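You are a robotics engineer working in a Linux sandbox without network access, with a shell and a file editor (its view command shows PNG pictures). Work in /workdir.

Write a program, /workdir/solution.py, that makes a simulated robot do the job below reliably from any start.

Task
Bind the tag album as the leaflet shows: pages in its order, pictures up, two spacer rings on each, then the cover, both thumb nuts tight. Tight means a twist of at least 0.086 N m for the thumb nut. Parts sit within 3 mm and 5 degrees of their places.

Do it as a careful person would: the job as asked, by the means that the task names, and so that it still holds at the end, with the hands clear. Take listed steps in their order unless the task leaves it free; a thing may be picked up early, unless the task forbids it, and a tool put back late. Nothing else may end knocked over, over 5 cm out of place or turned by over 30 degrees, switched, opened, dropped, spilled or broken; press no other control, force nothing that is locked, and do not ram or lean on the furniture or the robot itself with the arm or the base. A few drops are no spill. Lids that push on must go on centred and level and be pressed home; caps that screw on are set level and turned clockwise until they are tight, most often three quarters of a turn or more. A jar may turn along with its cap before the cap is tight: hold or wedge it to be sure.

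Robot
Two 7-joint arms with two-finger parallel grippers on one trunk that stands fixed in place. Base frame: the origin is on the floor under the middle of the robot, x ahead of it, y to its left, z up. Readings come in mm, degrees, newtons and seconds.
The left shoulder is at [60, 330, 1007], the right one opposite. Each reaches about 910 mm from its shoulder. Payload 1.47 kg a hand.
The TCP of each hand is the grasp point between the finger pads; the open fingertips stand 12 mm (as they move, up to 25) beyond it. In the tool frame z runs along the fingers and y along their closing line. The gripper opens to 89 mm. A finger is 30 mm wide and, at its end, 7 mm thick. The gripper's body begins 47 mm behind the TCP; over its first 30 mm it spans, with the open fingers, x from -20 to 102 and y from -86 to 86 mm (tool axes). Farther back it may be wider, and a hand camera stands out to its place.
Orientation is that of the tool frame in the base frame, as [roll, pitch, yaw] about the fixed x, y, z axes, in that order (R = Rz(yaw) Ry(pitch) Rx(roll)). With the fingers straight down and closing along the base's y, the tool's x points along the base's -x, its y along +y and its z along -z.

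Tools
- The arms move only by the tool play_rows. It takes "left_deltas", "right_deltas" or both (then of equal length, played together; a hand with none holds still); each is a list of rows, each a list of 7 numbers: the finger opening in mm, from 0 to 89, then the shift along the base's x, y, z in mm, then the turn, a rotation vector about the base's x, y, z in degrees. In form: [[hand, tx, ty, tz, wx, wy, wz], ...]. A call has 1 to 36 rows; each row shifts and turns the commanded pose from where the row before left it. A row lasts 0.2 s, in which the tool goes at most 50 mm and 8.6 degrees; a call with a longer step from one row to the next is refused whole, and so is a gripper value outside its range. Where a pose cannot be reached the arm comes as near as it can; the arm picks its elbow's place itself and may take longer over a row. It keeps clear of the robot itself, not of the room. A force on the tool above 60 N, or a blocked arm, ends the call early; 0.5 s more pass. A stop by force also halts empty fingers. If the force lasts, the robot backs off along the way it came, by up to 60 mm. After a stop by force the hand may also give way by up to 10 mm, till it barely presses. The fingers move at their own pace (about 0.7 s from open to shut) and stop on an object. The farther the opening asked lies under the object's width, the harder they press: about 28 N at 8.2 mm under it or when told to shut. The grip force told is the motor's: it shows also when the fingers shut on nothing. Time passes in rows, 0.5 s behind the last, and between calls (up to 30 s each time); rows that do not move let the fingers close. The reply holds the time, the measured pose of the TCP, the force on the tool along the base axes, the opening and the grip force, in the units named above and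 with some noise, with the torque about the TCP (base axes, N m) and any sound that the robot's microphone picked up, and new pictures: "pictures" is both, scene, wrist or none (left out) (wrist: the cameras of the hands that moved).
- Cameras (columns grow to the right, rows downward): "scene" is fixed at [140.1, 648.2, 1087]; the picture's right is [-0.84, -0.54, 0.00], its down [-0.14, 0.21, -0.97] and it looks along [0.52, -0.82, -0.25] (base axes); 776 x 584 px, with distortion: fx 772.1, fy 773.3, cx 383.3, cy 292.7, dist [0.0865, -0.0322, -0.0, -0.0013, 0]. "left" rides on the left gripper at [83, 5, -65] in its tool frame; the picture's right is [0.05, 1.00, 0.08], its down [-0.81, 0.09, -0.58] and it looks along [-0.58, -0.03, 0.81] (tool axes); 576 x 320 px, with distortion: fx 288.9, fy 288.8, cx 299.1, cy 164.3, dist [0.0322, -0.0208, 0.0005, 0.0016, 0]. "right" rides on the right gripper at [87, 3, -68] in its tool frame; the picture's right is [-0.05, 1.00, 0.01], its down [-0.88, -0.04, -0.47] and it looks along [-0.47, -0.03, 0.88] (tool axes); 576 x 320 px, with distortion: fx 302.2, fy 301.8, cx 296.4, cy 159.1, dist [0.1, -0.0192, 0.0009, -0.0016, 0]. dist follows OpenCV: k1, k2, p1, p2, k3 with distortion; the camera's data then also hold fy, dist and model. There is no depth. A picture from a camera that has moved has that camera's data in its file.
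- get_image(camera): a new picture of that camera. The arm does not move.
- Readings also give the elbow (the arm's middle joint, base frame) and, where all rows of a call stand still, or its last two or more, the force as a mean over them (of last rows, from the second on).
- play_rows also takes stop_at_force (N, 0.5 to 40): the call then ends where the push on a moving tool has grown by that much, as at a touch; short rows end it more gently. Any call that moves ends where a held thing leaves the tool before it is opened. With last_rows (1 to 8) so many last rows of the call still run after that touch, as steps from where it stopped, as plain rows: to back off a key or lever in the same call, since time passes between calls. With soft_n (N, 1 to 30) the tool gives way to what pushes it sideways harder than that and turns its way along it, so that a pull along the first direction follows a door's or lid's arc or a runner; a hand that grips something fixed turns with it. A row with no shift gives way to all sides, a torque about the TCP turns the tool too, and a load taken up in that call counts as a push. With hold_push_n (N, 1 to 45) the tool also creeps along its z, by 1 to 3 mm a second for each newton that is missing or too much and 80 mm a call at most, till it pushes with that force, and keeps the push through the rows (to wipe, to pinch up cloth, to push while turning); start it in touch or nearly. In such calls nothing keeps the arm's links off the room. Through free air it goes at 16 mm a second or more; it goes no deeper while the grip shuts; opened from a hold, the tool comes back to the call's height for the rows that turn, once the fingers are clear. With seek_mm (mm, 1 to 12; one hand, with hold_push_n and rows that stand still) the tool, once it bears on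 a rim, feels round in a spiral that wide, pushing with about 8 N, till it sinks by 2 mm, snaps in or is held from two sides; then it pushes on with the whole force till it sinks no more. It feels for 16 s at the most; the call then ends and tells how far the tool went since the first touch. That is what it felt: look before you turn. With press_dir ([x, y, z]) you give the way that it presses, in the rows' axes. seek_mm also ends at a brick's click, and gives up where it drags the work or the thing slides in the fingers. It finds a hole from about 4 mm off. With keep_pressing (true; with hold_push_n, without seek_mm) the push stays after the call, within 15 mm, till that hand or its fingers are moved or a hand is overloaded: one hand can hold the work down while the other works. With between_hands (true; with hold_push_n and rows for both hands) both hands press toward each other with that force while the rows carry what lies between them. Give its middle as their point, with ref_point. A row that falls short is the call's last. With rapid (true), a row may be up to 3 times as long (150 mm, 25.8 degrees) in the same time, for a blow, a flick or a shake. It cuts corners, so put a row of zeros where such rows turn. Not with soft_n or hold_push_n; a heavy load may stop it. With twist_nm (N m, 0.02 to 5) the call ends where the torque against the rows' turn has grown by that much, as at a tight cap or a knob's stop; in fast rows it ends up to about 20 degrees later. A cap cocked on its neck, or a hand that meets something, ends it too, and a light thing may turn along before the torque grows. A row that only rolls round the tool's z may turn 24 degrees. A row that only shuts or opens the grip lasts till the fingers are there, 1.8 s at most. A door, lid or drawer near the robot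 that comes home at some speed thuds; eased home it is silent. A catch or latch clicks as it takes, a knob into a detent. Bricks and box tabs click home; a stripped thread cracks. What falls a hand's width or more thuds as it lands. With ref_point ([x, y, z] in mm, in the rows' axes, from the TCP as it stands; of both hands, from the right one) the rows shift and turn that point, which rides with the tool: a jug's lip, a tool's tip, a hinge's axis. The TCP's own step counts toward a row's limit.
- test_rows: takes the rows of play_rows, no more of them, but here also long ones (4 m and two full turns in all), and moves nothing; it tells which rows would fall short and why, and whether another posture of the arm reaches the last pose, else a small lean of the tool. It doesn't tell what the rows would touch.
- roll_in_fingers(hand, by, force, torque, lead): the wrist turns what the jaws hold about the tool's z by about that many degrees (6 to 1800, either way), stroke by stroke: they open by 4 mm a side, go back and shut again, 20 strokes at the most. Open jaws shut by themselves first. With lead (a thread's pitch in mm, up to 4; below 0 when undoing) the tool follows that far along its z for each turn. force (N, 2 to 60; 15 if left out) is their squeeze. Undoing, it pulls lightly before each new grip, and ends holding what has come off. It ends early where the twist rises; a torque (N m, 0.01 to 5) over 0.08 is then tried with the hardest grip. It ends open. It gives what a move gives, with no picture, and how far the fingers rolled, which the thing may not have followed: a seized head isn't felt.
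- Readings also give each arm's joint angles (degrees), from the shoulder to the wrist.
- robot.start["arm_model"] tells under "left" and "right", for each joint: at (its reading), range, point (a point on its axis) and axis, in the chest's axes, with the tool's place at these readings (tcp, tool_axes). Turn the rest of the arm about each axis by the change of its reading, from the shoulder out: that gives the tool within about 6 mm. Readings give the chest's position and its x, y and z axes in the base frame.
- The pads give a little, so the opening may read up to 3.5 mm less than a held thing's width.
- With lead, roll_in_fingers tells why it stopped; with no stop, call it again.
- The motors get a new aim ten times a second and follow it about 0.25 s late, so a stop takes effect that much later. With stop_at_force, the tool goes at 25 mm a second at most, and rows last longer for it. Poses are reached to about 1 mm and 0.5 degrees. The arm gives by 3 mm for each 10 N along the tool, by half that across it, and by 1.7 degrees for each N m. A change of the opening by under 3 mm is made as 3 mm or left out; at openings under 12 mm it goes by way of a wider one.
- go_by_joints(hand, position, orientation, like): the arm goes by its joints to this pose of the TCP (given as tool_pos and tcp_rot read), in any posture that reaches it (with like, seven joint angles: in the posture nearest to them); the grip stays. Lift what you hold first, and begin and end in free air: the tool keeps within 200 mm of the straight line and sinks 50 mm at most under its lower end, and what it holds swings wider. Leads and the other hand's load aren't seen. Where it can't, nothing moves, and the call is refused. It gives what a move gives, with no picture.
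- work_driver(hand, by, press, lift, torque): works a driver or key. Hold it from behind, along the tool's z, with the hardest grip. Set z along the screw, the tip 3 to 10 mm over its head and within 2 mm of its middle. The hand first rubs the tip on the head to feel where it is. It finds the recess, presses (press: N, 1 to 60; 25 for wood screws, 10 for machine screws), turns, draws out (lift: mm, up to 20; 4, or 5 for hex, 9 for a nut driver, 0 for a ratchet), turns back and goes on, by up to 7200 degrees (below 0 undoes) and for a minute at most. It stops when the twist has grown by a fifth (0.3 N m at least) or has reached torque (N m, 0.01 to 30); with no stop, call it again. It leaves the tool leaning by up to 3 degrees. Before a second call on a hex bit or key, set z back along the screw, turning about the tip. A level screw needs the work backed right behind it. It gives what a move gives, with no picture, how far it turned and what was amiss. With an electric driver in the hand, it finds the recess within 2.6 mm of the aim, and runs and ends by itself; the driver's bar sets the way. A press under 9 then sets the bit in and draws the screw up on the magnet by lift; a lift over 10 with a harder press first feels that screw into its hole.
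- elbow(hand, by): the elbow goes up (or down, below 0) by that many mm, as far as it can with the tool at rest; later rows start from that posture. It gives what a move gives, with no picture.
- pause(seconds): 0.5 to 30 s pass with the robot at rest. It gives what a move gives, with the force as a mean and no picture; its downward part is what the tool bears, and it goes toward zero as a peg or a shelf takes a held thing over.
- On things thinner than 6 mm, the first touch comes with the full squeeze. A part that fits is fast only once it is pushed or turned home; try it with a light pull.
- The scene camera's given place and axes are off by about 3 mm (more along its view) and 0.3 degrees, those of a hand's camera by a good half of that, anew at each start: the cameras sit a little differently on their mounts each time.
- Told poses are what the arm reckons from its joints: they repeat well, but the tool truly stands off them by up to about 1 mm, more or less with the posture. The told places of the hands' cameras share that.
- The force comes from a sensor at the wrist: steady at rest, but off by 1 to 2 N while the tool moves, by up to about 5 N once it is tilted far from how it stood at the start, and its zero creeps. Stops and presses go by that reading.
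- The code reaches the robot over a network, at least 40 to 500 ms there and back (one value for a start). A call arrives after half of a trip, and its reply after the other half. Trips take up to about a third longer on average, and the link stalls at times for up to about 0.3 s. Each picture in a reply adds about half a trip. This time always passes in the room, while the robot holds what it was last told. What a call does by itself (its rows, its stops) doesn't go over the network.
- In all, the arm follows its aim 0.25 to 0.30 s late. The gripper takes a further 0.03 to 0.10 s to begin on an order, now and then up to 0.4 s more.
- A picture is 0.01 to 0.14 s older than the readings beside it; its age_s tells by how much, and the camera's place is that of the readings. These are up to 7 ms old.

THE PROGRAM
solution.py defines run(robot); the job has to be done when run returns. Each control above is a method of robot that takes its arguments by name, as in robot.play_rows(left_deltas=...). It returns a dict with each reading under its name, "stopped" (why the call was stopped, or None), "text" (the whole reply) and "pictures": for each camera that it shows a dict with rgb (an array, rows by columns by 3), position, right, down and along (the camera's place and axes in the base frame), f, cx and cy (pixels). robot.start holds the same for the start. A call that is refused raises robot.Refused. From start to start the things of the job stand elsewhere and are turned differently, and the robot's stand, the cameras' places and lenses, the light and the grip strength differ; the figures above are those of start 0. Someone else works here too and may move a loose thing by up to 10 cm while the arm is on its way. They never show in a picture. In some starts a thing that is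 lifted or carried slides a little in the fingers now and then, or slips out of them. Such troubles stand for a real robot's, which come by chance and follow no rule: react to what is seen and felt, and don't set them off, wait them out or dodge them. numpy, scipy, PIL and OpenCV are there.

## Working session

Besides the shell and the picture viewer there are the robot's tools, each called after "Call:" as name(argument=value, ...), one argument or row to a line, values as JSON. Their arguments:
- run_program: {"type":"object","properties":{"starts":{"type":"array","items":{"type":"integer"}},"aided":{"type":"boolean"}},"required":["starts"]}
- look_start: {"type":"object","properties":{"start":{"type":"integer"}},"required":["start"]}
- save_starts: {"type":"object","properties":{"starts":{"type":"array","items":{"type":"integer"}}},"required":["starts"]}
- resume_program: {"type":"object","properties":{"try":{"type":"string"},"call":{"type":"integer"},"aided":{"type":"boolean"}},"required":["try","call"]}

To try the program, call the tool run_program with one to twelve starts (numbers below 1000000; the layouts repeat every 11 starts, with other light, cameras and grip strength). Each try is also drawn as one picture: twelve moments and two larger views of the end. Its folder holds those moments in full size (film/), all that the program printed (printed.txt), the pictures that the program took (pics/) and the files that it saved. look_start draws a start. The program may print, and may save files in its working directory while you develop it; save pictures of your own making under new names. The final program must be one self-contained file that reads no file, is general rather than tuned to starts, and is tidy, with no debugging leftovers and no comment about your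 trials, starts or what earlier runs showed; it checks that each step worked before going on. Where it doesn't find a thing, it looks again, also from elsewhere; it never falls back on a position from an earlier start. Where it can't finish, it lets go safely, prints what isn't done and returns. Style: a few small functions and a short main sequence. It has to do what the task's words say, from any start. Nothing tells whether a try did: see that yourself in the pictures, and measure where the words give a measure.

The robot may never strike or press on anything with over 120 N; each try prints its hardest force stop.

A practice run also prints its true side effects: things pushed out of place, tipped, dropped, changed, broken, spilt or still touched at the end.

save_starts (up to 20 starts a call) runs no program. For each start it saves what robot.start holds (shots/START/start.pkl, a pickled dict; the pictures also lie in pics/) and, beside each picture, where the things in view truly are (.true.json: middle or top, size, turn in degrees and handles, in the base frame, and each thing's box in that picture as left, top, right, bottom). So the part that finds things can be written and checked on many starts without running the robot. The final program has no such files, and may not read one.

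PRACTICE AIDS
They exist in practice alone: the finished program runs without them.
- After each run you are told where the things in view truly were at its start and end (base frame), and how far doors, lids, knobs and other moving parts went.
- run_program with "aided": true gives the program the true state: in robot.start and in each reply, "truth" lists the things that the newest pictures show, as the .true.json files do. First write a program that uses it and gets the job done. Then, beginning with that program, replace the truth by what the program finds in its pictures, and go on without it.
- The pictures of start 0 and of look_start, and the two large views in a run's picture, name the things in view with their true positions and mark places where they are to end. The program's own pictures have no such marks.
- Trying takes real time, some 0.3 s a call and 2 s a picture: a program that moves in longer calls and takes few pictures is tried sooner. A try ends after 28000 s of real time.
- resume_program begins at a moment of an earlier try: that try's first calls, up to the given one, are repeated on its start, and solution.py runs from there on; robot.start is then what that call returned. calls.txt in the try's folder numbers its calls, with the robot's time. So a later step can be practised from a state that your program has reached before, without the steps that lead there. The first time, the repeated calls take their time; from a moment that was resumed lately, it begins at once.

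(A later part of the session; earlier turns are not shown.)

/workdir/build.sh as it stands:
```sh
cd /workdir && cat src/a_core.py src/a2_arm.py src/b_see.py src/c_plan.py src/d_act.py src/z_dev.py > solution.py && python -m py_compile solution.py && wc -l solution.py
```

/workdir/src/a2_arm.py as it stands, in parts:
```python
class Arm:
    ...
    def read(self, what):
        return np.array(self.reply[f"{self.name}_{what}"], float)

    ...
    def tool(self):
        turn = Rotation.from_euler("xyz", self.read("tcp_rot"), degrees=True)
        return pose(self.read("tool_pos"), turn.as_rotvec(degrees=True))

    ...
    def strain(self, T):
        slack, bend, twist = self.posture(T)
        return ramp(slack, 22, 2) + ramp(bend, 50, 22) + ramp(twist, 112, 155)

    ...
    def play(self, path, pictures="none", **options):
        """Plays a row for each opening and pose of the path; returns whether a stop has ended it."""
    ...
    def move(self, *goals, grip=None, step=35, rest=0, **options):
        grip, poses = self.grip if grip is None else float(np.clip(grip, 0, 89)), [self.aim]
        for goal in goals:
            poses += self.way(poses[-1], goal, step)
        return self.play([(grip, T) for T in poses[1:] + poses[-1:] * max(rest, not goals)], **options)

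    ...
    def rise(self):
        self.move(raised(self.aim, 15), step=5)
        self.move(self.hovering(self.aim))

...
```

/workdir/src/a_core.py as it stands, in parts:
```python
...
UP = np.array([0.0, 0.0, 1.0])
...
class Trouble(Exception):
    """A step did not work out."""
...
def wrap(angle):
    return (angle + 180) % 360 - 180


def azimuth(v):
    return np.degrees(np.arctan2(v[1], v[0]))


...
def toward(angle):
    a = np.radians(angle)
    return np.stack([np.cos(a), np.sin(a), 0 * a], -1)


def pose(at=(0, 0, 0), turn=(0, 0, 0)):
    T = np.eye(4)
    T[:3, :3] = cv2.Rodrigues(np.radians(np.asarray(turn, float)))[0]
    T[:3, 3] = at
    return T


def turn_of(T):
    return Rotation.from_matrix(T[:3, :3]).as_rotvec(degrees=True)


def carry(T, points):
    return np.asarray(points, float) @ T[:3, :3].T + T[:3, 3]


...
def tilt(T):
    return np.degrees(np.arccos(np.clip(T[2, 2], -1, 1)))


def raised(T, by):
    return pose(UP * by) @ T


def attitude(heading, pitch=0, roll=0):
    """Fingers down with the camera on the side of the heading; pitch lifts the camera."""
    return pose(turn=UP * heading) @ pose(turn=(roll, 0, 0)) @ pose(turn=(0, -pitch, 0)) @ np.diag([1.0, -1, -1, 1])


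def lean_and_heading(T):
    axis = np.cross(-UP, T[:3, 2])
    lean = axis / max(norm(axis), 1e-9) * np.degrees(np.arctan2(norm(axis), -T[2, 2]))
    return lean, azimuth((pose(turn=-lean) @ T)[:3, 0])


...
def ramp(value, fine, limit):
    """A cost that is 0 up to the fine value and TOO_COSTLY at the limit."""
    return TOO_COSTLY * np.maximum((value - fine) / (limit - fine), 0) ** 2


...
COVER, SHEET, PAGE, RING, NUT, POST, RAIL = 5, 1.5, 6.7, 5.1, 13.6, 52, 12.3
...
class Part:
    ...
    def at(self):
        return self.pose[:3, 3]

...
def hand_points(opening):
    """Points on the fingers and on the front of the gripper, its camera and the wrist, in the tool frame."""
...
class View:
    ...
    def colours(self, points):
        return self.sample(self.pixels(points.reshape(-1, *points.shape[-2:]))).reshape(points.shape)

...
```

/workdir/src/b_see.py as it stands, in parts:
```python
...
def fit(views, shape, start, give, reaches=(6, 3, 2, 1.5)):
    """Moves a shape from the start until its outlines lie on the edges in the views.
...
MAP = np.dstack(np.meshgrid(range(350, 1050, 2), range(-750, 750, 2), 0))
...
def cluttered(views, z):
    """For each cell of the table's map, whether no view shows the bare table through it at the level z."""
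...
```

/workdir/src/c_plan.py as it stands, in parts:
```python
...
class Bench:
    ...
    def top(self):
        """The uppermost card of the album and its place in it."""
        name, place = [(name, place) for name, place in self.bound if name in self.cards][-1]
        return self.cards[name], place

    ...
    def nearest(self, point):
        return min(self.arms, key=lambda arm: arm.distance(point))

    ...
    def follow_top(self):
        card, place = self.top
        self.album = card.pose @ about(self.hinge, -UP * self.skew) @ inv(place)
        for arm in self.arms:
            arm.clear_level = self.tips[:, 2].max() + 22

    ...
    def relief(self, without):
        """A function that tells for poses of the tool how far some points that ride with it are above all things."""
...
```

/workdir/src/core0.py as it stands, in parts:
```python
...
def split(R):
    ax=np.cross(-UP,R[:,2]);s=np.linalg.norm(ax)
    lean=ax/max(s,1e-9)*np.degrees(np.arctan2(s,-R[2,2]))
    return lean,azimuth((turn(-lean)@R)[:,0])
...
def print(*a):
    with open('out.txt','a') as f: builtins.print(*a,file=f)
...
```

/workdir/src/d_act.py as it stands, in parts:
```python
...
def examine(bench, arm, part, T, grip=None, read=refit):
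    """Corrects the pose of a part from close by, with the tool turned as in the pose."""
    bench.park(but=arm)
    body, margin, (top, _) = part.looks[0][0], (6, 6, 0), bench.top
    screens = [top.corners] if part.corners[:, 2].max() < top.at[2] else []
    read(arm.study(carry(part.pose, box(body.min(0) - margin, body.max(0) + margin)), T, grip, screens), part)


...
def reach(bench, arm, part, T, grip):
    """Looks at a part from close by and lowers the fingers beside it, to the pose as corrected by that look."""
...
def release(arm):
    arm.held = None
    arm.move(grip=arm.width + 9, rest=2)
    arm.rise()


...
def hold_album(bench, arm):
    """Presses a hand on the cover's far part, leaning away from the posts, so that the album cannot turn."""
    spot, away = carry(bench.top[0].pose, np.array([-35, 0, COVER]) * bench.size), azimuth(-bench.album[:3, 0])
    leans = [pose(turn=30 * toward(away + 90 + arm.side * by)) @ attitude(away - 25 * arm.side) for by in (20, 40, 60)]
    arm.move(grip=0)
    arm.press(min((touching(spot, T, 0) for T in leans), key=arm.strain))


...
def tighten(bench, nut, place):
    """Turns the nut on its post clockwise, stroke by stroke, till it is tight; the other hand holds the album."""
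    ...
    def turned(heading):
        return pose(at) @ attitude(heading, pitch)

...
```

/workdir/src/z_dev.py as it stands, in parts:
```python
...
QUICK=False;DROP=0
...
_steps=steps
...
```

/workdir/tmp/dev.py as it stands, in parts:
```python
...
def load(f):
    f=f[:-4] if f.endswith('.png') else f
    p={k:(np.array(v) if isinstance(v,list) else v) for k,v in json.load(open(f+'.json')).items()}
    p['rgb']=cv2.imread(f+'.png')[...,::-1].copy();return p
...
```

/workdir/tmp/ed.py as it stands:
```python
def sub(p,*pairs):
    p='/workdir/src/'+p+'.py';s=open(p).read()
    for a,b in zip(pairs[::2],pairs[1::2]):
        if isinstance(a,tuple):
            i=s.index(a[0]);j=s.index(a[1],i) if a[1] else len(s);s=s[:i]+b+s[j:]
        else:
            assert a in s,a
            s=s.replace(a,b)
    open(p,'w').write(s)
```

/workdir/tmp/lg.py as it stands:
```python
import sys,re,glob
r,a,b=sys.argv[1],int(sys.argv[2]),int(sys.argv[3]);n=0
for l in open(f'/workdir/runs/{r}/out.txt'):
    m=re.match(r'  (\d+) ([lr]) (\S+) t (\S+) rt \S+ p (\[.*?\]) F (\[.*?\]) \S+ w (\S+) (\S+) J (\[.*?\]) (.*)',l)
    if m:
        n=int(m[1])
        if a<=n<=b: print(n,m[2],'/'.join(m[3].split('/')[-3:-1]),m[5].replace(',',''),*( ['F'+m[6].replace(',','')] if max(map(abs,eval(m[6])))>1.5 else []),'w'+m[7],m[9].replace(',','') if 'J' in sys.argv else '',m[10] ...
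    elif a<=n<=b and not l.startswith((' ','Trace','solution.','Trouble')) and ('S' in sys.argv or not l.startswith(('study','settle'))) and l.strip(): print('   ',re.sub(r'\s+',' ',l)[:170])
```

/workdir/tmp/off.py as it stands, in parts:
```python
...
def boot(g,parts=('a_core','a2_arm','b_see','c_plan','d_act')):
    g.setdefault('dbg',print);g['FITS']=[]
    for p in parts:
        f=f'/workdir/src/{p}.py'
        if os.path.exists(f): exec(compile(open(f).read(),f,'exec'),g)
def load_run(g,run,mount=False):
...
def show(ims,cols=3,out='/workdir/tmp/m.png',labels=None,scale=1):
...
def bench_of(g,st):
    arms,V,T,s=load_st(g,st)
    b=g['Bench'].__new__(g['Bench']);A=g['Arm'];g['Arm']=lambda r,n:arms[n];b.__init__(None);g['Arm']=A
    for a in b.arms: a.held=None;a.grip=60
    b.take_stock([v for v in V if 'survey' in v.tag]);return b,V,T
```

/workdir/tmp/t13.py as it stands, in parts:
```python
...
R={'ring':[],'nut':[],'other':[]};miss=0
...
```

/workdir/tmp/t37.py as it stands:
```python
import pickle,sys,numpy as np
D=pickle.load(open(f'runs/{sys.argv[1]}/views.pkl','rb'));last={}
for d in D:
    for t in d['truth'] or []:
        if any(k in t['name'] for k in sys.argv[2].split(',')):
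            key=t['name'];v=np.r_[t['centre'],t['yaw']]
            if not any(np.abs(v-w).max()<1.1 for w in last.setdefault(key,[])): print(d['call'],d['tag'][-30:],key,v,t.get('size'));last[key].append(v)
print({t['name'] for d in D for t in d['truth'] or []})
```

```bash
cd /workdir/tmp; python - <<'E'
from ed import sub
sub('b_see','(abs(miss + slopes @ step) < 0.8))','(abs(miss + slopes @ step) < 0.53 * reach))')
E
cd ..; cat > tmp/t47.py <<'E'
import sys,re;sys.path.insert(0,'tmp')
from off import *
import warnings;warnings.simplefilter('ignore')
boot(globals());R=[]
for run in sorted(glob.glob('/workdir/runs/022*')):
    arms,V=load_run(globals(),run,True);F=pickle.load(open(f'{run}/fits.pkl','rb'))
    for n,s,T,m,js in F:
        if n in('ring','nut'): continue
        p=Part(n,T,s);views=[V[j] for j in js];res=[]
        for by in (0,-7,7):
            U,mm,_=fit(views,p.looks,T@pose((by,0,0)),[4,4,4,3,3,3],(5,3,3));res.append((mm,(inv(T)@U)[:3,3]))
        wrong=max([mm for mm,d in res if abs(d[0])>3]+[0])
        R.append((res[0][0],wrong,norm(res[0][1][:2]),abs(res[0][1][2])))
        if res[0][0]<.9 or wrong>res[0][0]-.08: print(run[-2:],n[:2],js,V[js[0]].tag[-28:],round(m,2),'->',round(res[0][0],2),res[0][1],'wrong',round(wrong,2))
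print(len(R),np.percentile(R,[1,5,50,95,99],axis=0).T)
E
time python tmp/t47.py
```

```text
11 or [58] read/aim_at_posts/study/look 1.0 -> 1.0 [-0.01  0.   -0.  ] wrong 0.95
11 bl [57, 58] read/aim_at_posts/study/look 0.97 -> 0.98 [-0.03  0.06  0.08] wrong 0.94
11 or [59] fetch/thread/probe/look 1.0 -> 1.0 [ 0.    0.   -0.01] wrong 0.95
11 pu [77] read/aim_at_posts/study/look 1.0 -> 1.0 [-0.02 -0.   -0.01] wrong 0.95
11 or [76, 77] read/aim_at_posts/study/look 0.98 -> 0.99 [0.   0.13 0.18] wrong 0.93
11 pu [78] fetch/thread/probe/look 1.0 -> 1.0 [-0.02  0.   -0.02] wrong 0.95
11 re [138, 139] read/aim_at_posts/study/look 1.0 -> 0.76 [ 0.01 -0.01  0.01] wrong 0.74
12 bl [35] read/aim_at_posts/study/look 1.0 -> 1.0 [-0.11 -0.01 -0.03] wrong 0.92
12 bl [36] fetch/thread/probe/look 1.0 -> 1.0 [0.03 0.   0.01] wrong 0.96
12 or [54] read/aim_at_posts/study/look 0.99 -> 1.0 [-0.   -0.01 -0.04] wrong 0.94
12 or [55] fetch/thread/probe/look 1.0 -> 1.0 [-0.   -0.   -0.03] wrong 0.95
12 pu [73] read/aim_at_posts/study/look 1.0 -> 1.0 [-0.03  0.   -0.01] wrong 0.98
12 or [72, 73] read/aim_at_posts/study/look 0.95 -> 0.67 [-0.74 -0.47 -0.65] wrong 0.67
12 pu [74] fetch/thread/probe/look 1.0 -> 1.0 [0.02 0.   0.  ] wrong 0.96
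12 ye [92] read/aim_at_posts/study/look 1.0 -> 1.0 [ 0.    0.   -0.01] wrong 0.94
12 ye [93] fetch/thread/probe/look 0.99 -> 1.0 [ 0. -0.  0.] wrong 0.95
12 ye [98, 99] read/aim_at_posts/study/look 0.79 -> 0.85 [ 0.1  -0.1   0.17] wrong 1.0
13 bl [47] read/aim_at_posts/study/look 1.0 -> 1.0 [-0.01 -0.   -0.  ] wrong 0.98
13 bl [48] fetch/thread/probe/look 1.0 -> 1.0 [-0. -0.  0.] wrong 0.98
13 re [157] read/aim_at_posts/study/look 1.0 -> 1.0 [-0. -0. -0.] wrong 0.97
13 re [158] fetch/thread/probe/look 1.0 -> 1.0 [ 0.01 -0.   -0.01] wrong 0.97
13 re [175, 176] read/aim_at_posts/study/look 1.0 -> 1.0 [ 0.02 -0.02 -0.03] wrong 0.93
14 bl [39] read/aim_at_posts/study/look 1.0 -> 1.0 [ 0. -0.  0.] wrong 0.95
14 ba [38, 39] read/aim_at_posts/study/look 0.96 -> 0.86 [-0.01  0.03  0.04] wrong 0.76
14 bl [40] fetch/thread/probe/look 1.0 -> 1.0 [ 0.  0. -0.] wrong 0.95
14 bl [41] fetch/thread/probe/look 1.0 -> 1.0 [ 0.    0.   -0.01] wrong 0.95
14 bl [42] fetch/thread/probe/look 1.0 -> 1.0 [0.   0.   0.01] wrong 0.95
14 or [60] read/aim_at_posts/study/look 1.0 -> 1.0 [ 0. -0. -0.] wrong 0.95
14 bl [59, 60] read/aim_at_posts/study/look 1.0 -> 0.92 [0.02 0.01 0.  ] wrong 0.86
14 or [61] fetch/thread/probe/look 1.0 -> 1.0 [ 0.02 -0.01  0.06] wrong 0.94
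14 or [62] fetch/thread/probe/look 1.0 -> 1.0 [-0.01  0.01 -0.04] wrong 0.94
14 pu [84] read/aim_at_posts/study/look 0.9 -> 0.9 [-0.01 -0.   -0.03] wrong 0.88
14 or [83, 84] read/aim_at_posts/study/look 1.0 -> 0.87 [-0.01 -0.02 -0.04] wrong 0.82
14 pu [85] fetch/thread/probe/look 0.9 -> 0.9 [-0.    0.   -0.03] wrong 0.9
14 pu [106, 107] read/aim_at_posts/study/look 1.0 -> 1.0 [ 0.   -0.   -0.01] wrong 0.95
14 re [126] read/aim_at_posts/study/look 1.0 -> 1.0 [0.   0.   0.01] wrong 0.95
14 ye [125, 126] read/aim_at_posts/study/look 0.92 -> 0.91 [ 0.16 -0.02 -0.02] wrong 0.86
14 re [127] fetch/thread/probe/look 1.0 -> 1.0 [-0. -0. -0.] wrong 0.95
14 re [128] fetch/thread/probe/look 1.0 -> 1.0 [-0.  0.  0.] wrong 0.95
15 pu [79] read/aim_at_posts/study/look 1.0 -> 1.0 [ 0.   -0.01  0.  ] wrong 0.95
15 or [78, 79] read/aim_at_posts/study/look 1.0 -> 1.0 [-0.01  0.08  0.15] wrong 0.92
15 pu [80] fetch/thread/probe/look 1.0 -> 1.0 [ 0. -0. -0.] wrong 0.94
15 re [135, 136] read/aim_at_posts/study/look 0.99 -> 1.0 [-0.01 -0.05 -0.08] wrong 0.93
16 ba [34, 35] read/aim_at_posts/study/look 1.0 -> 0.95 [ 0.01 -0.01 -0.01] wrong 0.88
16 ye [63, 64] reach/examine/study/look 0.45 -> 0.64 [-0.1  -0.15 -0.55] wrong 0.56
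16 re [97, 98] reach/examine/study/look 0.25 -> 0.37 [0.24 0.21 0.64] wrong 0.35
16 or [130] read/aim_at_posts/study/look 1.0 -> 1.0 [-0.01 -0.   -0.03] wrong 0.96
16 or [131] fetch/thread/probe/look 1.0 -> 1.0 [ 0.01 -0.    0.  ] wrong 0.98
16 pu [149] read/aim_at_posts/study/look 1.0 -> 1.0 [-0.02 -0.   -0.01] wrong 0.95
16 or [148, 149] read/aim_at_posts/study/look 1.0 -> 1.0 [-0.03 -0.    0.01] wrong 0.94
16 pu [150] fetch/thread/probe/look 1.0 -> 1.0 [0.   0.   0.02] wrong 0.95
16 re [188] read/aim_at_posts/study/look 1.0 -> 1.0 [ 0.04  0.03 -0.01] wrong 0.95
16 re [189] fetch/thread/probe/look 1.0 -> 1.0 [0.03 0.03 0.02] wrong 0.94
16 re [206, 207] read/aim_at_posts/study/look 1.0 -> 1.0 [0.02 0.1  0.16] wrong 0.93
17 bl [39] read/aim_at_posts/study/look 1.0 -> 1.0 [-0.  0.  0.] wrong 0.92
17 or [58] read/aim_at_posts/study/look 1.0 -> 1.0 [-0.04 -0.   -0.01] wrong 0.94
17 bl [57, 58] read/aim_at_posts/study/look 1.0 -> 1.0 [ 0.02 -0.04 -0.07] wrong 0.93
17 or [59] fetch/thread/probe/look 1.0 -> 1.0 [-0.03 -0.    0.  ] wrong 0.94
17 pu [77] read/aim_at_posts/study/look 1.0 -> 1.0 [-0.07 -0.01 -0.03] wrong 0.98
17 or [76, 77] read/aim_at_posts/study/look 0.98 -> 0.81 [0.01 0.01 0.  ] wrong 0.73
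17 pu [78] fetch/thread/probe/look 1.0 -> 1.0 [-0.   -0.01 -0.  ] wrong 0.94
17 pu [79, 80] on_posts/examine/study/look 0.99 -> 1.0 [ 0.   -0.   -0.01] wrong 0.94
17 ye [96] read/aim_at_posts/study/look 1.0 -> 1.0 [-0.01  0.   -0.01] wrong 0.97
17 ye [97] fetch/thread/probe/look 1.0 -> 1.0 [0.02 0.   0.01] wrong 0.93
17 re [115] read/aim_at_posts/study/look 1.0 -> 1.0 [ 0.01 -0.   -0.  ] wrong 0.94
17 ye [114, 115] read/aim_at_posts/study/look 1.0 -> 1.0 [-0.   -0.03 -0.05] wrong 0.93
17 re [116] fetch/thread/probe/look 1.0 -> 1.0 [ 0.  0. -0.] wrong 0.94
17 re [133, 134] read/aim_at_posts/study/look 1.0 -> 1.0 [-0.   -0.   -0.01] wrong 0.93
19 bl [39] read/aim_at_posts/study/look 1.0 -> 1.0 [-0.   -0.01  0.  ] wrong 0.95
19 bl [40] fetch/thread/probe/look 1.0 -> 1.0 [-0.03  0.01  0.07] wrong 0.95
19 bl [41] fetch/thread/probe/look 1.0 -> 1.0 [-0.02 -0.    0.05] wrong 0.95
19 bl [42] fetch/thread/probe/look 1.0 -> 1.0 [-0.01 -0.    0.02] wrong 0.95
19 or [60] read/aim_at_posts/study/look 1.0 -> 1.0 [-0.    0.01  0.  ] wrong 0.95
19 bl [59, 60] read/aim_at_posts/study/look 1.0 -> 1.0 [ 0.03 -0.03 -0.05] wrong 0.94
19 or [61] fetch/thread/probe/look 1.0 -> 1.0 [-0.  0. -0.] wrong 0.95
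19 or [62] fetch/thread/probe/look 1.0 -> 1.0 [-0.  0.  0.] wrong 0.95
19 pu [80] read/aim_at_posts/study/look 1.0 -> 1.0 [0. 0. 0.] wrong 0.95
19 pu [81] fetch/thread/probe/look 1.0 -> 1.0 [-0.    0.    0.01] wrong 0.95
19 pu [82] fetch/thread/probe/look 1.0 -> 1.0 [-0.    0.   -0.01] wrong 0.95
19 pu [83] fetch/thread/probe/look 1.0 -> 1.0 [-0.01 -0.   -0.01] wrong 0.95
19 re [120] read/aim_at_posts/study/look 1.0 -> 1.0 [ 0.01 -0.    0.  ] wrong 0.95
19 ye [119, 120] read/aim_at_posts/study/look 1.0 -> 0.9 [0.   0.01 0.01] wrong 0.83
19 re [121] fetch/thread/probe/look 1.0 -> 1.0 [ 0. -0. -0.] wrong 0.95
19 re [122] fetch/thread/probe/look 1.0 -> 1.0 [0.   0.   0.01] wrong 0.95
19 re [143, 144] read/aim_at_posts/study/look 1.0 -> 1.0 [-0.01  0.03  0.06] wrong 0.96
20 ba [38, 39] read/aim_at_posts/study/look 0.95 -> 0.84 [-0.06 -0.22 -0.3 ] wrong 0.7
20 or [58] read/aim_at_posts/study/look 1.0 -> 1.0 [0.04 0.01 0.01] wrong 0.99
20 bl [57, 58] read/aim_at_posts/study/look 0.95 -> 0.73 [-0.76 -0.78 -0.89] wrong 0.71
20 or [59] fetch/thread/probe/look 1.0 -> 1.0 [-0.02 -0.   -0.01] wrong 0.99
20 re [133, 134] read/aim_at_posts/study/look 1.0 -> 1.0 [-0.04 -0.17 -0.26] wrong 0.94
21 bl [35] read/aim_at_posts/study/look 1.0 -> 1.0 [ 0.03  0.   -0.01] wrong 0.95
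21 bl [36] fetch/thread/probe/look 1.0 -> 1.0 [ 0.12  0.   -0.  ] wrong 0.95
21 bl [37] fetch/thread/probe/look 1.0 -> 1.0 [ 0.03  0.   -0.01] wrong 0.96
21 bl [38] fetch/thread/probe/look 1.0 -> 1.0 [-0.01 -0.   -0.  ] wrong 0.96
21 or [56] read/aim_at_posts/study/look 1.0 -> 1.0 [ 0.12  0.01 -0.15] wrong 0.95
21 or [57] fetch/thread/probe/look 1.0 -> 1.0 [-0.   -0.01  0.01] wrong 0.94
21 pu [75] read/aim_at_posts/study/look 1.0 -> 1.0 [ 0.01 -0.    0.03] wrong 0.94
21 or [74, 75] read/aim_at_posts/study/look 1.0 -> 0.88 [ 0.01 -0.   -0.01] wrong 0.85
21 pu [76] fetch/thread/probe/look 1.0 -> 1.0 [0.01 0.   0.02] wrong 0.94
21 ye [94] read/aim_at_posts/study/look 1.0 -> 1.0 [-0.01  0.01  0.03] wrong 0.94
21 ye [95] fetch/thread/probe/look 1.0 -> 1.0 [-0.01  0.01  0.02] wrong 0.94
21 re [139] read/aim_at_posts/study/look 1.0 -> 1.0 [0.01 0.   0.  ] wrong 0.95
21 re [140] fetch/thread/probe/look 1.0 -> 1.0 [ 0.  0. -0.] wrong 0.95
t7 bl [47] read/aim_at_posts/study/look 1.0 -> 1.0 [-0.   -0.    0.01] wrong 0.95
t7 bl [48] fetch/thread/probe/look 1.0 -> 1.0 [0.   0.   0.02] wrong 0.95
t7 bl [49] fetch/thread/probe/look 1.0 -> 1.0 [ 0. -0.  0.] wrong 0.95
t7 bl [50] fetch/thread/probe/look 1.0 -> 1.0 [ 0. -0. -0.] wrong 0.95
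t7 or [68] read/aim_at_posts/study/look 1.0 -> 1.0 [ 0.   -0.    0.01] wrong 0.94
t7 bl [67, 68] read/aim_at_posts/study/look 1.0 -> 1.0 [-0.    0.02  0.03] wrong 0.93
t7 or [69] fetch/thread/probe/look 1.0 -> 1.0 [0. 0. 0.] wrong 0.94
t7 or [86, 87] read/aim_at_posts/study/look 1.0 -> 0.85 [-0.11 -0.1  -0.14] wrong 0.77
t7 ye [107] read/aim_at_posts/study/look 0.78 -> 0.83 [-0.72 -0.14 -0.49] wrong 0.81
t7 ye [108] fetch/thread/probe/look 1.0 -> 1.0 [ 0.02 -0.    0.01] wrong 0.95
t7 ye [109] fetch/thread/probe/look 1.0 -> 1.0 [0.01 0.   0.01] wrong 0.95
t7 re [127] read/aim_at_posts/study/look 1.0 -> 1.0 [-0. -0. -0.] wrong 0.94
t7 ye [126, 127] read/aim_at_posts/study/look 1.0 -> 1.0 [-0.01 -0.02 -0.03] wrong 0.92
t7 re [128] fetch/thread/probe/look 1.0 -> 1.0 [-0.  0.  0.] wrong 0.94
t7 re [145, 146] read/aim_at_posts/study/look 0.97 -> 1.0 [ 0.01 -0.07 -0.13] wrong 0.94
523 [[0.82 0.98 1.   1.   1.  ]
 [0.61 0.69 0.85 0.95 0.98]
 [0.   0.   0.01 0.1  0.28]
 [0.   0.   0.01 0.11 0.46]]
real	0m24.052s
user	0m23.791s
sys	0m0.432s
```

```bash
cd /workdir/tmp; python - <<'E'
from ed import sub
sub('b_see',
'''        starts, turns = [raised(part.pose, by) for by in (0, -4, 4)], [20 * part.on_its_side]
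''','''        starts, turns, near = [raised(part.pose, by) for by in (0, -4, 4)], [20 * part.on_its_side], (5, 3, 2, 1.5)
''',
'''        starts, turns = [part.pose @ pose((by, 0, 0)) for by in (0, -7, 7)], [3, 3, 3]
''','''        starts, turns, near = [part.pose @ pose((by, 0, 0)) for by in (0, -7, 7)], [3, 3, 3], (5, 3, 3)
''',
'((5, 3, 2, 1.5), (14, 9, 5, 3, 2, 1.5))]','(near, (14, 9, *near))]',
'best - 0.03','best - 0.015')
E
cd ..; sh build.sh; python tmp/lg.py 022_start14 440 505 | grep "refit\|DRAG\|draw_nearer/[^r]\|ready_card/draw" | cut -c1-130;  python tmp/lg.py 022_start16 108 200 | grep "refit\|DRAG\|draw_nearer \|TROUBLE " | cut -c1-130; grep -h "^stock" runs/022_start16/out.txt | sed 's/array//g' | cut -c1-420; ls runs/022_start14/film
```

```text
1317 solution.py
    refit red page 1.0 [0.15 0.02 0.28] [-1.02 0.59 -0.08] [139, 140] [734.07 98.62 795.09] 
    refit ring 0.9 [-0.69 -0.4 0.14] [ 0. -0. 0.] [141, 142] [699.23 159.5 797.37] 
    refit front cover 1.0 [-0.12 -0.12 -0.02] [ 0.3 -0.44 0.15] [143, 144] [ 885.29 -200.74 756.57] 
    DRAG fr [-25. -0.] 50 
465 r ready_card/draw_nearer [884.9 -202.1 785.4] F[-1.0 -0.1 2.7] w44.4  
    refit front cover 1.0 [-1.78 0.12 -0.56] [-0.02 0.1 -0.33] [145, 146] [ 858.51 -201.01 756.01] 
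    refit front cover 1.0 [-0.19 0.49 1.2 ] [ 0.29 -0.41 0.1 ] [147, 148] [ 858.32 -200.52 757.21] 
    DRAG fr [-25. -0.] 40 
478 r ready_card/draw_nearer [860.4 -203.1 786.1] w44.4  
    refit front cover 1.0 [-2.89 -0.15 -0.68] [-0.05 0.27 -0.14] [149, 150] [ 830.43 -200.74 756.53] 
    refit front cover 1.0 [0.08 0.03 0.12] [ 0.13 -0.01 -0.01] [151, 152] [ 830.51 -200.71 756.66] 
    DRAG fr [-25. -0.] 30 
488 r ready_card/draw_nearer [835.7 -202.6 784.7] w44.4  
    refit front cover 1.0 [-4.55 0.01 0.19] [ 0.48 -0.18 0.14] [153, 154] [ 800.97 -200.92 756.85] 
    refit front cover 1.0 [-0.01 -0.29 -0.53] [-1.39 0.63 0.05] [155, 156] [ 800.96 -201.22 756.32] 
    refit yellow page 0.98 [-0.8 -0.62 -0.03] [ 0.37 0.02 -0.02] [53, 54] [712.71 186.17 753.96] 
    refit orange page 1.0 [-0.55 0.07 -0.53] [-1.29 0.34 0.13] [55, 56] [817.46 200.62 753.68] 
    DRAG or [-25. -4.] 28 
117 l ready_card/draw_nearer [822.3 191.5 783.0] F[0.7 -0.1 3.3] w45.1  
    refit orange page 1.0 [-0.4 3.44 0.23] [-0.21 -0.15 -0.36] [57, 58] [792.39 200.02 753.91] 
    refit red page 0.99 [-10.47 -0.33 -1.19] [-0.14 0.36 0.04] [59, 60] [611.27 183.26 753.03] 
    DRAG re [-11. -2.] 25 
130 l draw_nearer/draw_nearer [632.1 184.7 781.5] F[0.9 0.4 3.3] w45.1  
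    refit red page 1.0 [-2.98 -0.2 0.33] [ 0.32 -0.24 -0.58] [61, 62] [597.55 181.28 753.36] 
    refit yellow page 0.45 [-8.13 0.06 -1.2 ] [-2.1 0.55 0.46] [63, 64] [704.57 186.24 752.76] 
    TROUBLE the yellow page is not where it should be 
    refit yellow page 1.0 [-0.33 0.44 -0.41] [-0.37 -0.21 0.06] [89, 90] [697.16 184.8 753.57] 
    DRAG ye [-15. -2.] 25 
175 l draw_nearer/draw_nearer [713.7 187.1 782.3] F[0.6 0.5 2.3] w45.1  
    refit yellow page 1.0 [-1.1 -0.84 0. ] [-0.06 -0.04 0.14] [91, 92] [681.37 181.59 753.58] 
    refit orange page 1.0 [-8.62 -1.37 -0.55] [-1.84 -0.04 0.15] [93, 94] [778.56 197.58 753.74] 
    DRAG or [-25. -4.] 23 
186 l ready_card/draw_nearer [784.8 189.5 780.7] w44.8  
    refit orange page 1.0 [-1.52 3.86 -0.03] [-0.7 0.03 0.42] [95, 96] [752.34 197.62 753.71] 
    refit red page 0.25 [-1.01 -0.66 2.26] [ 4.7 -1.58 0.04] [97, 98] [596.86 180.11 757.04] 
    TROUBLE the red page is not where it should be 
stock 1.0513929749578967 741.9155998124801 {'back cover': ([733.67, -87.01, 758.27]), 'front cover': ([ 658.71, -396.24,  754.29]), 'blue page': ([ 562.06, -367.01,  753.79]), 'orange page': ([818.01, 200.54, 754.21]), 'purple page': ([ 753.49, -386.71,  754.19]), 'yellow page': ([717.18, 186.94, 754.25]), 'red page': ([621.74, 183.59, 754.22])} 10 [([558.55, 149.06, 750.92]), ([534.9 ,  25.85, 747.92])]
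stock 1.0513929749578967 741.9155998124801 {'front cover': ([ 658.73, -396.13,  753.77]), 'blue page': ([733.81, -87.78, 764.14]), 'orange page': ([787.18, 198.95, 754.29]), 'purple page': ([ 753.54, -386.93,  754.11]), 'yellow page': ([697.49, 184.36, 753.99]), 'red page': ([597.88, 180.77, 754.77])} 8 [([534.84,  26.56, 747.92]), ([558.25, 149.4 , 750.92])]
stock 1.0513929749578967 741.9155998124801 {'front cover': ([ 658.84, -396.19,  753.24]), 'blue page': ([733.98, -87.91, 764.17]), 'orange page': ([752.55, 197.87, 754.66]), 'purple page': ([ 753.69, -386.63,  754.04]), 'yellow page': ([671.34, 180.88, 754.18]), 'red page': ([583.95, 178.94, 753.98])} 8 [([532.95,  27.09, 741.92]), ([553.44, 147.65, 750.92]), ([ 973.99, -112.09,  756.92])]
stock 1.0513929749578967 741.9155998124801 {'front cover': ([727.31, -83.3 , 799.35])} 0 []
00_0s.png
01_48s.png
02_104s.png
03_170s.png
04_263s.png
05_413s.png
06_574s.png
07_747s.png
08_924s.png
09_1137s.png
10_1404s.png
11_1695s.png
```

```bash
cd /workdir; cat > tmp/t48.py <<'E'
"""t48.py run:call:x:y:z ... ortho mosaic of the survey after that call"""
import sys,re;sys.path.insert(0,'tmp')
from off import *
import warnings;warnings.simplefilter('ignore')
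boot(globals());ims=[]
for spec in sys.argv[1:]:
    run,c,*p=spec.split(':');p=np.array(p,float);arms,V=load_run(globals(),run,True)
    i=[v.id for v in V if v.call>int(c) and 'survey' in v.tag][0];S=[]
    while i<len(V) and 'survey' in V[i].tag: S.append(V[i]);i+=1
    P=p+np.dstack([*-np.mgrid[-200:200,-150:150],np.zeros((400,300))]);a=w=0
    for v in S:
        col=v.colours(P)/v.white*200;k=np.isfinite(col[...,:1])*((P-v.eye)[...,2:]/norm(P-v.eye,axis=2,keepdims=True))**60;a=a+np.nan_to_num(col)*k;w=w+k
    im=np.nan_to_num(a/w);im[::50,::4]=(0,255,0);im[::4,::50]=(0,255,0);ims.append(im)
show(ims,4,labels=sys.argv[1:])
E
python tmp/t48.py 022_start14:0:800:-200:756 022_start16:0:700:200:754 022_start13:0:800:350:746 022_start21:0:750:-200:747 && echo ok
```

```text
ok
```

View /workdir/tmp/m.png

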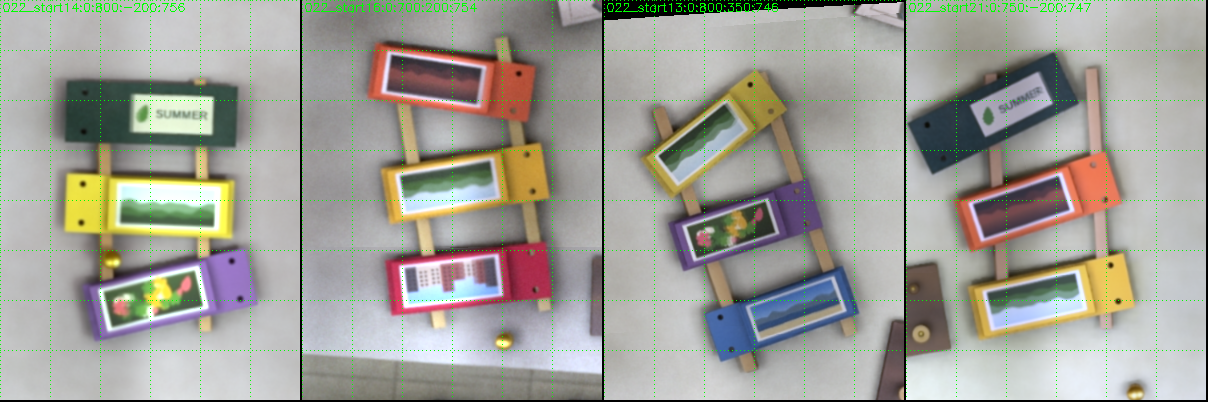

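```bash
cd /workdir; python tmp/lg.py 022_start21 336 343 | grep -v settle | cut -c1-150; python tmp/lg.py 022_start21 446 512 | grep -v "settle\|survey\|park\|rise" | cut -c1-170;  python tmp/t37.py 022_start21 "cover" | cut -c1-100 | head -8
```

```text
340 l reach/feel [665.6 389.5 763.9] w64.3  
341 l take/grasp [665.6 389.5 763.9] w55.1  
342 l fetch/take [665.4 389.3 779.7] w55.1  
343 l study/look [647.5 228.1 856.1] w45.2  STOP row
    TROUBLE the red page is not in the hand 
    <run_path>.Trouble: the red page is not in the hand 
447 r study/look [836.1 -220.0 842.6] w45.2  
448 r study/look [881.4 -269.6 842.0] w45.2  
    refit front cover 1.0 [-0.54 0.46 -0.17] [0.41 0.12 0.04] [155, 156] [ 836.31 -136.55 745.25] 
454 r reach/feel [867.9 -121.2 772.8] w45.2  
    DRAG fr [-25. -1.] 34 
455 r ready_card/draw_nearer [836.3 -125.4 772.9] w45.2  
458 r study/look [811.6 -221.8 851.0] w45.2  
459 r study/look [858.6 -274.9 851.4] w45.2  
    refit front cover 1.0 [-1.91 -5.05 0.81] [-0.31 0.7 0.08] [157, 158] [ 809.43 -142.89 746.06] 
    plan front cover [ 809. -143. 746.] left 6.8 [1.2 0. 5.7 0. ] G [56. 2. 22.] [40. -7.] 174 post [10. 40. 58.] [ 99. 57. 107.] gap 3.8 8.6 tilt 1 
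462 l study/look [805.7 -10.1 854.1] w66.3  
463 l study/look [756.0 -129.1 854.2] w66.3  
    refit front cover 1.0 [ 0.34 -0.22 0.44] [ 0.25 -1.64 0.05] [159, 160] [ 809.77 -143.12 746.5 ] 
468 l reach/feel [782.6 -94.1 768.3] w66.3  
469 l take/grasp [783.7 -93.2 768.6] w57.5  
470 l fetch/take [782.8 -93.4 783.7] w57.5  
471 l study/look [782.1 -45.6 854.2] w47.6  STOP row
    TROUBLE the front cover is not in the hand 
    <run_path>.Trouble: the front cover is not in the hand 
472 l let_go/release [781.9 -45.9 854.2] w56.4  
    stock 1.0334357312810023 733.768003434168 {'front cover': array([ 802.98, -126.03, 744.6 ]), 'red page': array([727.79, 87.21, 780.96])} 0 [array([ 557.07, -279.04, 7
    plan front cover [ 803. -126. 745.] left 4.1 [1. 0. 3.1 0. ] G [51. 0. 23.] [40. -0.] 180 post [ 9. 46. 66.] [ 78. 65. 100.] gap 1.9 17.4 tilt 0 
505 l study/look [779.7 14.5 843.6] F[0.7 -1.8 1.1] w66.3  
506 l study/look [762.6 -97.8 843.5] F[0.9 -1.6 1.5] w66.3  
    refit front cover 1.0 [-0.12 -0.12 0.78] [ 0.64 -0.14 -0.04] [185, 186] [ 802.85 -126.15 745.37] 
510 l reach/feel [781.9 -77.9 769.9] F[0.7 -1.6 2.7] w66.3  STOP row
    TROUBLE something is in the way beside the front cover 
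    <run_path>.Trouble: something is in the way beside the front cover 
511 l let_go/release [781.9 -77.8 770.0] F[0.7 -1.4 1.9] w75.5  
0  front cover [ 836. -137.  749.  -64.] [164.0, 57.0, 5.0]
458 draw_nearer/examine/study/look front cover [ 809. -143.  749.  -64.] [164.0, 57.0, 5.0]
477 work/survey/look front cover [ 802. -126.  748.  -65.] [164.0, 57.0, 5.0]
552 draw_nearer/examine/study/look front cover [ 775. -130.  748.  -68.] [164.0, 57.0, 5.0]
563 draw_nearer/examine/study/look front cover [ 752. -125.  748.  -86.] [164.0, 57.0, 5.0]
573 thread/aim_at_posts/study/look front cover [625.  63. 837. -84.] [164.0, 57.0, 5.0]
574 thread/aim_at_posts/study/look front cover [595. 122. 837. -84.] [164.0, 57.0, 5.0]
579 fetch/thread/probe/look front cover [727.  87. 797. -84.] [164.0, 57.0, 5.0]
```

```bash
cd /workdir; python tmp/lg.py 022_start13 298 308 | grep -v "settle" | cut -c1-170; cat > tmp/t49.py <<'E'
import sys,re;sys.path.insert(0,'tmp')
from off import *
import warnings;warnings.simplefilter('ignore')
boot(globals());ims=[];dbg=lambda *a:0
for run,c,name in (('022_start13',307,'yellow page'),('022_start21',510,'front cover')):
    arms,V=load_run(globals(),run,True);F=pickle.load(open(f'runs/{run}/fits.pkl','rb'))
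    S=[v for v in V if 'survey' in v.tag and v.call<c][-24:]
    tb=float(re.search(r'stock \S+ (\S+)',open(f'runs/{run}/out.txt').read())[1])
    n,s,T,m,js=[f for f in F if f[0]==name and V[f[4][0]].call<c][-1];views=[V[j] for j in js]
    A=cluttered(S,tb+10);B=cluttered(views,tb+10)
    p=np.array(eval(re.search(rf'\n  {c} .*? p (\[.*?\])',open(f'runs/{run}/out.txt').read())[1]));tool=views[-1].tool.copy();tool[:3,3]=p
    pts=carry(tool,hand_points(Part(n,T,s).width+9));print(pts[:,2].min(),tb,T[2,3]);pts=pts[pts[:,2]<pts[:,2].min()+7]
    i,j=((T[:2,3]-MAP[0,0,:2])/2).astype(int)
    for im in (np.nan_to_num(views[0].colours(MAP+UP*(tb+10))),np.dstack([A*255,B*255,0*A])):
        im=cv2.resize(np.uint8(im[j-50:j+50,i-50:i+50]),None,fx=3,fy=3,interpolation=0)
        for q in (pts[:,:2]-MAP[j-50,i-50,:2]+1)*1.5: cv2.circle(im,tuple(np.int32(q)),1,(0,0,255),-1)
        ims.append(im)
show(ims,4)
E
python tmp/t49.py
```

```text
298 l draw_nearer/rise [858.2 395.4 842.0] F[0.6 -1.6 1.4] w44.7  
299 l study/look [841.4 276.1 841.6] w44.7  
300 l study/look [752.8 297.7 842.3] w44.7  
    refit yellow page 1.0 [1.03 0.59 0.02] [ 0.05 0.04 -0.24] [103, 104] [843.68 382.95 744.53] 
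    plan yellow page [844. 383. 745.] left 80.5 [39.1 40.8 0.6 3.2] G [-29. -0. 20.] [15. 0.] 0 post [-15. 82. 64.] [-14. 93. 117.] gap -7.1 22.5 tilt 8 
    plan yellow page [844. 383. 745.] left 5.5 [0. 1.4 4.2 1.3] G [-63. -0. 23.] [35. 0.] 0 post [27. 64. 85.] [99. 46. 80.] gap 3.3 17.5 tilt 0 
    NUTMOVE relay 
301 l study/look [817.1 387.1 842.7] w60.1  
302 l study/look [799.4 445.7 843.0] w60.1  
    refit yellow page 1.0 [ 0.62 -0.65 0.53] [0.26 0.25 0.11] [105, 106] [844.3 382.3 745.07] 
307 l reach/feel [805.6 432.7 771.5] F[0.2 -1.6 1.6] w60.1  STOP row
    TROUBLE something is in the way beside the yellow page 
    <run_path>.Trouble: something is in the way beside the yellow page 
308 l let_go/release [805.6 432.6 771.5] w69.2  
746.5008263280657 733.0797580142955 745.066723555543
745.3490357915813 733.768003434168 745.3746045911496
```

View /workdir/tmp/m.png

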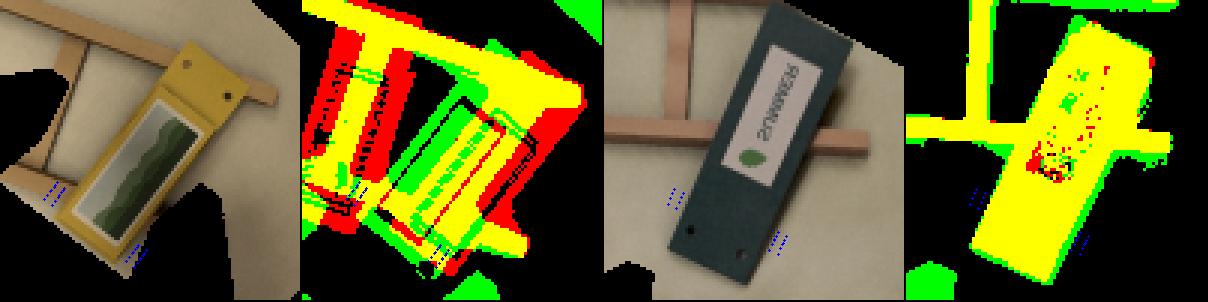

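```bash
cd /workdir/tmp; python - <<'E'
from ed import sub
sub('a_core',
'''    def outward(self''','''    def outward(self''') if 0 else 0
sub('a2_arm',
'''    def outward(self, point):''','''    @property
    def twist(self):
        return self.read("wrist_torque")[2]

    def outward(self, point):''')
sub('c_plan',
'''cluttered(views, self.table + 10)
        self.follow_top()
''','''cluttered(views, self.table + 10)
        for card in cards.values():
            self.clutter |= (abs(carry(inv(card.pose), MAP + UP * card.at[2])) < card.body.max(0))[..., :2].all(2)
        self.follow_top()
''',
('    def follow_top(self):','        self.album = card.pose @ about'),
'''    def follow_top(self):
        """Takes the album's pose from its top card; a slight turn is likelier that of the card on the posts."""
        card, place = self.top
        if len(self.bound) > 1:
            skew = turn_of(inv(self.album) @ card.pose)[2]
            self.skew += 0.7 * (skew - self.skew) * (abs(skew) < 3)
''')
sub('d_act',
('    def resists(twist):','def draw_nearer'),
'''    def stroke(twist):
        return arm.play([(shut, turned(heading)) for heading in headings[2::2]], rapid=True, twist_nm=twist)

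    def idle_twist(heading):
        arm.move(arm.aim, turned(heading), grip=wide, rest=2)
        return arm.twist

    def resists():
        """Takes a new grip and makes a stroke; tells whether the nut has stopped it."""
        done = np.argmin([norm(turned(heading) - arm.aim) for heading in headings])
        back = [arm.aim, *map(turned, headings[:done + 1:4][::-1]), turned(headings[0])]
        arm.play([(wide, T) for T in back] + [(shut, back[-1])], rapid=True)
        return stroke(max(idle + TIGHT - arm.twist, 0.04))

    hold_album(bench, next(other for other in bench.arms if other is not arm))
    stroke(TIGHT)
    idle = max(idle_twist(headings[-1]), idle_twist(headings[0]))
    if not any(resists() and resists() for _ in range(int(10 * 360 / np.ptp(headings)))):
        raise Trouble("the nut does not get tight")
    release(arm)
    for other in bench.arms:
        other.rise()
    examine(bench, arm, bench.top[0], arm.aim)
    bench.follow_top()


''',
('    behind = card.at + far','    pull = -by'),
'''    reach(bench, arm, card, plan_hook(bench, arm, card, far), HOOK_OPENING)
''',
'pull - 8 * far','pull - 6 * far + 3 * UP',
('def touching(','def tighten('),'',
'''    dbg('BOUND', name, off[:3, 3], turn_of(off))
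    if norm(off[:3, 3] * (1, 1, 0.7)) > 3 or norm(turn_of(off)) > 3:''',
'''    dbg('BOUND', name, off[:3, 3], turn_of(off))
    if norm(off[:2, 3]) > 3 or off[2, 3] > 3.5 or norm(turn_of(off)) > 3:''',
'''# ---------------------------------------------------------------- handling
''','''# ---------------------------------------------------------------- handling

TIGHT = 0.11  # N m; the task asks for 0.086

''')
sub('c_plan',
'ENTRY = 6\n','ENTRY, HOOK_OPENING = 6, 45\n',
'def plan_stroke(','''def touching(spot, T, opening):
    """The pose of the tool, turned as given, in which its fingertips rest on the spot."""
    points = carry(T, hand_points(opening))
    return pose(spot - points[points[:, 2] < points[:, 2].min() + 0.1].mean(0)) @ T


def plan_hook(bench, arm, card, far):
    """The pose of the tool with the fingertips behind the card's far edge, if possible down between the rails."""
    gap, hooks = bench.relief(card), []
    for along, pitch, depth in product(range(-20, 21, 5), range(25, 56, 5), (4, -2)):
        behind = far * (card.width / 2 + 5 + (depth + COVER) * np.tan(np.radians(pitch))) - UP * depth
        T = touching(carry(card.pose, (along, 0, 0)) + behind, attitude(azimuth(far), pitch), HOOK_OPENING)
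        cost = ramp(gap(T, hand_points(HOOK_OPENING)), 2, -0.5) + (along / 15) ** 2 + 5 * (depth < 0)
        hooks.append((cost + arm.strain(raised(T, 20)), T))
    dbg('HOOK', *[(round(c, 1), (inv(card.pose) @ T)[:3, 3].round()) for c, T in [min(hooks, key=lambda hook: hook[0])]])
    return min(hooks, key=lambda hook: hook[0])[1]


def plan_stroke(''')
sub('z_dev',
('''        STROKES.append(''','''        return r or QUICK'''),
'''        STROKES.append(f"{k['twist_nm']:.2f}@{wrap(h-lean_and_heading(s.aim)[1]):.0f}" if r else '')
''',
'QUICK=False;DROP=0','QUICK=False;DROP=0;PARTS=18',
'for n,p in _steps(size):','for n,p in list(_steps(size))[:PARTS]:',
"if DROP and s.held and","if DROP and s.held and (s.held.name!='ring' or RNG.random()<.25) and")
E
cd ..; sh build.sh; python -c "import solution"; sed -n '/^def tighten/,/^def ready_card/p' src/d_act.py; cat > tmp/t50.py <<'E'
import sys;sys.path.insert(0,'tmp')
from off import *
import warnings;warnings.simplefilter('ignore')
boot(globals())
for st,names in ((11,['front cover']),(13,['yellow page']),(14,['front cover']),(16,['orange page','yellow page','red page']),(21,['front cover'])):
    dbg=lambda *a:0;b,V,T=bench_of(globals(),st);dbg=print
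    for n in names:
        c=b.cards[n];arm=b.nearest(c.at);far=c.pose[:3,1]*np.sign(c.pose[:3,1]@toward(arm.outward(c.at)))
        T=plan_hook(b,arm,c,far);print(st,n,round(180-tilt(T)),carry(T,hand_points(45))[:,2].min()-c.at[2])
E
python tmp/t50.py; python tmp/t35.py | cut -c1-200 | sed -E 's/ [lr]0 [lr]0//g'
```

```text
1349 solution.py
def tighten(bench, nut, place):
    """Turns the nut on its post clockwise, stroke by stroke, till it is tight; the other hand holds the album."""
    arm, (pitch, headings) = bench.turner, plan_stroke(bench, place)
    grasp(bench, arm, nut, pose(nut.at, UP * headings[0]) @ round_grasp(nut, pitch, 10))
    at = np.r_[arm.aim[:2, 3], (bench.album @ place)[2, 3] + round_grasp(nut, pitch, 10.5 * nut.size)[2, 3]]
    shut, wide = nut.width - 10, nut.width + 7

    def turned(heading):
        return pose(at) @ attitude(heading, pitch)

    def stroke(twist):
        return arm.play([(shut, turned(heading)) for heading in headings[2::2]], rapid=True, twist_nm=twist)

    def idle_twist(heading):
        arm.move(arm.aim, turned(heading), grip=wide, rest=2)
        return arm.twist

    def resists():
        """Takes a new grip and makes a stroke; tells whether the nut has stopped it."""
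        done = np.argmin([norm(turned(heading) - arm.aim) for heading in headings])
        back = [arm.aim, *map(turned, headings[:done + 1:4][::-1]), turned(headings[0])]
        arm.play([(wide, T) for T in back] + [(shut, back[-1])], rapid=True)
        return stroke(max(idle + TIGHT - arm.twist, 0.04))

    hold_album(bench, next(other for other in bench.arms if other is not arm))
    stroke(TIGHT)
    idle = max(idle_twist(headings[-1]), idle_twist(headings[0]))
    if not any(resists() and resists() for _ in range(int(10 * 360 / np.ptp(headings)))):
        raise Trouble("the nut does not get tight")
    release(arm)
    for other in bench.arms:
        other.rise()
    examine(bench, arm, bench.top[0], arm.aim)
    bench.follow_top()


def draw_nearer(bench, card, by=25):
    """Draws a card along its rails toward the robot, after any card that lies in its way."""
    arm = bench.nearest(card.at)
    heading = arm.outward(card.at)
    far = card.pose[:3, 1] * np.sign(card.pose[:3, 1] @ toward(heading))
    for other in bench.loose_cards:
        room = (card.at - other.at) @ far - card.width - 17
        if -card.width < room < by and apart(card.at, other.at) < 130:
            draw_nearer(bench, other, by - room + 3)
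    reach(bench, arm, card, plan_hook(bench, arm, card, far), HOOK_OPENING)
    pull = -by * toward(rail_heading(card, bench.loose_cards, heading))
    dbg('DRAG', card.name[:2], pull[:2].round(), round(180 - tilt(arm.aim)))
    arm.move(pose(pull - 6 * far + 3 * UP) @ arm.aim, step=3)
    arm.rise()
    card.pose = pose(pull) @ card.pose
    examine(bench, arm, card, arm.aim)


def ready_card(bench, card, place):
HOOK (np.float64(7.2), array([ -0., -36.,  29.]))
11 front cover 25 1.9704343282728587
HOOK (np.float64(5.0), array([15., 34., 21.]))
13 yellow page 55 -3.8976876768955435
HOOK (np.float64(15.9), array([-10., -39.,  22.]))
14 front cover 50 -3.310888915303849
HOOK (np.float64(0.7), array([ 0., 38., 23.]))
16 orange page 30 -4.054417375277922
HOOK (np.float64(1.9), array([ 5., 39., 23.]))
16 yellow page 25 -3.9175564265621006
HOOK (np.float64(7.0), array([ 5., 39., 23.]))
16 red page 25 -3.8148796500012168
HOOK (np.float64(3.8), array([ -0., -38.,  23.]))
21 front cover 40 -3.7826978013046073
L 0 10 26 | n l26 l4 | n l1 | bl r4(9,20) | or r0(-6,16) | pu r1(5,19) | ye r1(5,19) | re r0(-7,19) | fr r15(12,22)
L 1 9 22 | n l1 | n r3 | bl l0(5,19) | or l1(10,20) | pu l0(5,19) | ye l0(5,19) | re r1(-12,19) | fr r3(-10,21)
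L 2 9 25 | n r2 | n l1 | bl l1(1,20) | or r1(-25,20) | pu l10(5,18) | ye l134(-31,20) l11(-37,25) | re r3(-19,20) | fr r2(-24,20)
L 3 10 27 | n l1 | n r2 | bl l0(3,18) | or l0(-3,18) | pu r10(-34,19) | ye r10(-34,19) r7(-32,19) r10(-56,19) | re l2(-2,22) | fr r213(-50,22) r207(-44,22)
L 4 8 20 | n l0 | n l0 | bl l2(21,19) | or r0(-11,19) | pu r0(-11,19) | ye l2(21,19) | re l2(23,20) | fr r0(-17,22)
L 5 10 16 | n r0 | n l2 | bl r0(-6,19) | or l97(20,19) l64(-36,19) | pu r1(5,17) | ye l15(6,19) l2(-18,22) r2(-48,19) | re l3(15,19) | fr r0(-11,22)
L 6 8 26 | n l1 | n l21 l3 | bl l2(21,20) | or r1(-17,20) | pu l2(19,20) | ye l4(-9,18) | re r1(-21,20) | fr r2(-45,23)
L 7 9 12 | n l20 l7 | n r2 | bl r2(-17,20) | or l2(-19,20) | pu l0(-3,18) | ye l0(-3,18) | re l2(-13,18) | fr r1(-15,23)
L 8 10 21 | n l0 | n r2 | bl l1(17,20) | or l0(-5,17) | pu l0(-5,17) | ye r4(-25,20) | re l1(-7,17) | fr r124(-1,20) r4(26,23) l1(24,23)
L 9 9 26 | n r0 | n r0 | bl r0(0,17) | or r2(13,20) | pu l8(27,19) | ye r0(-6,17) | re l3(21,19) | fr r0(12,20)
L 10 9 20 | n l2 | n l2 | bl l0(-3,18) | or r6(-15,19) | pu l1(6,16) | ye r4(-22,19) | re l0(-3,18) | fr l27(56,22) l28(56,22)
```

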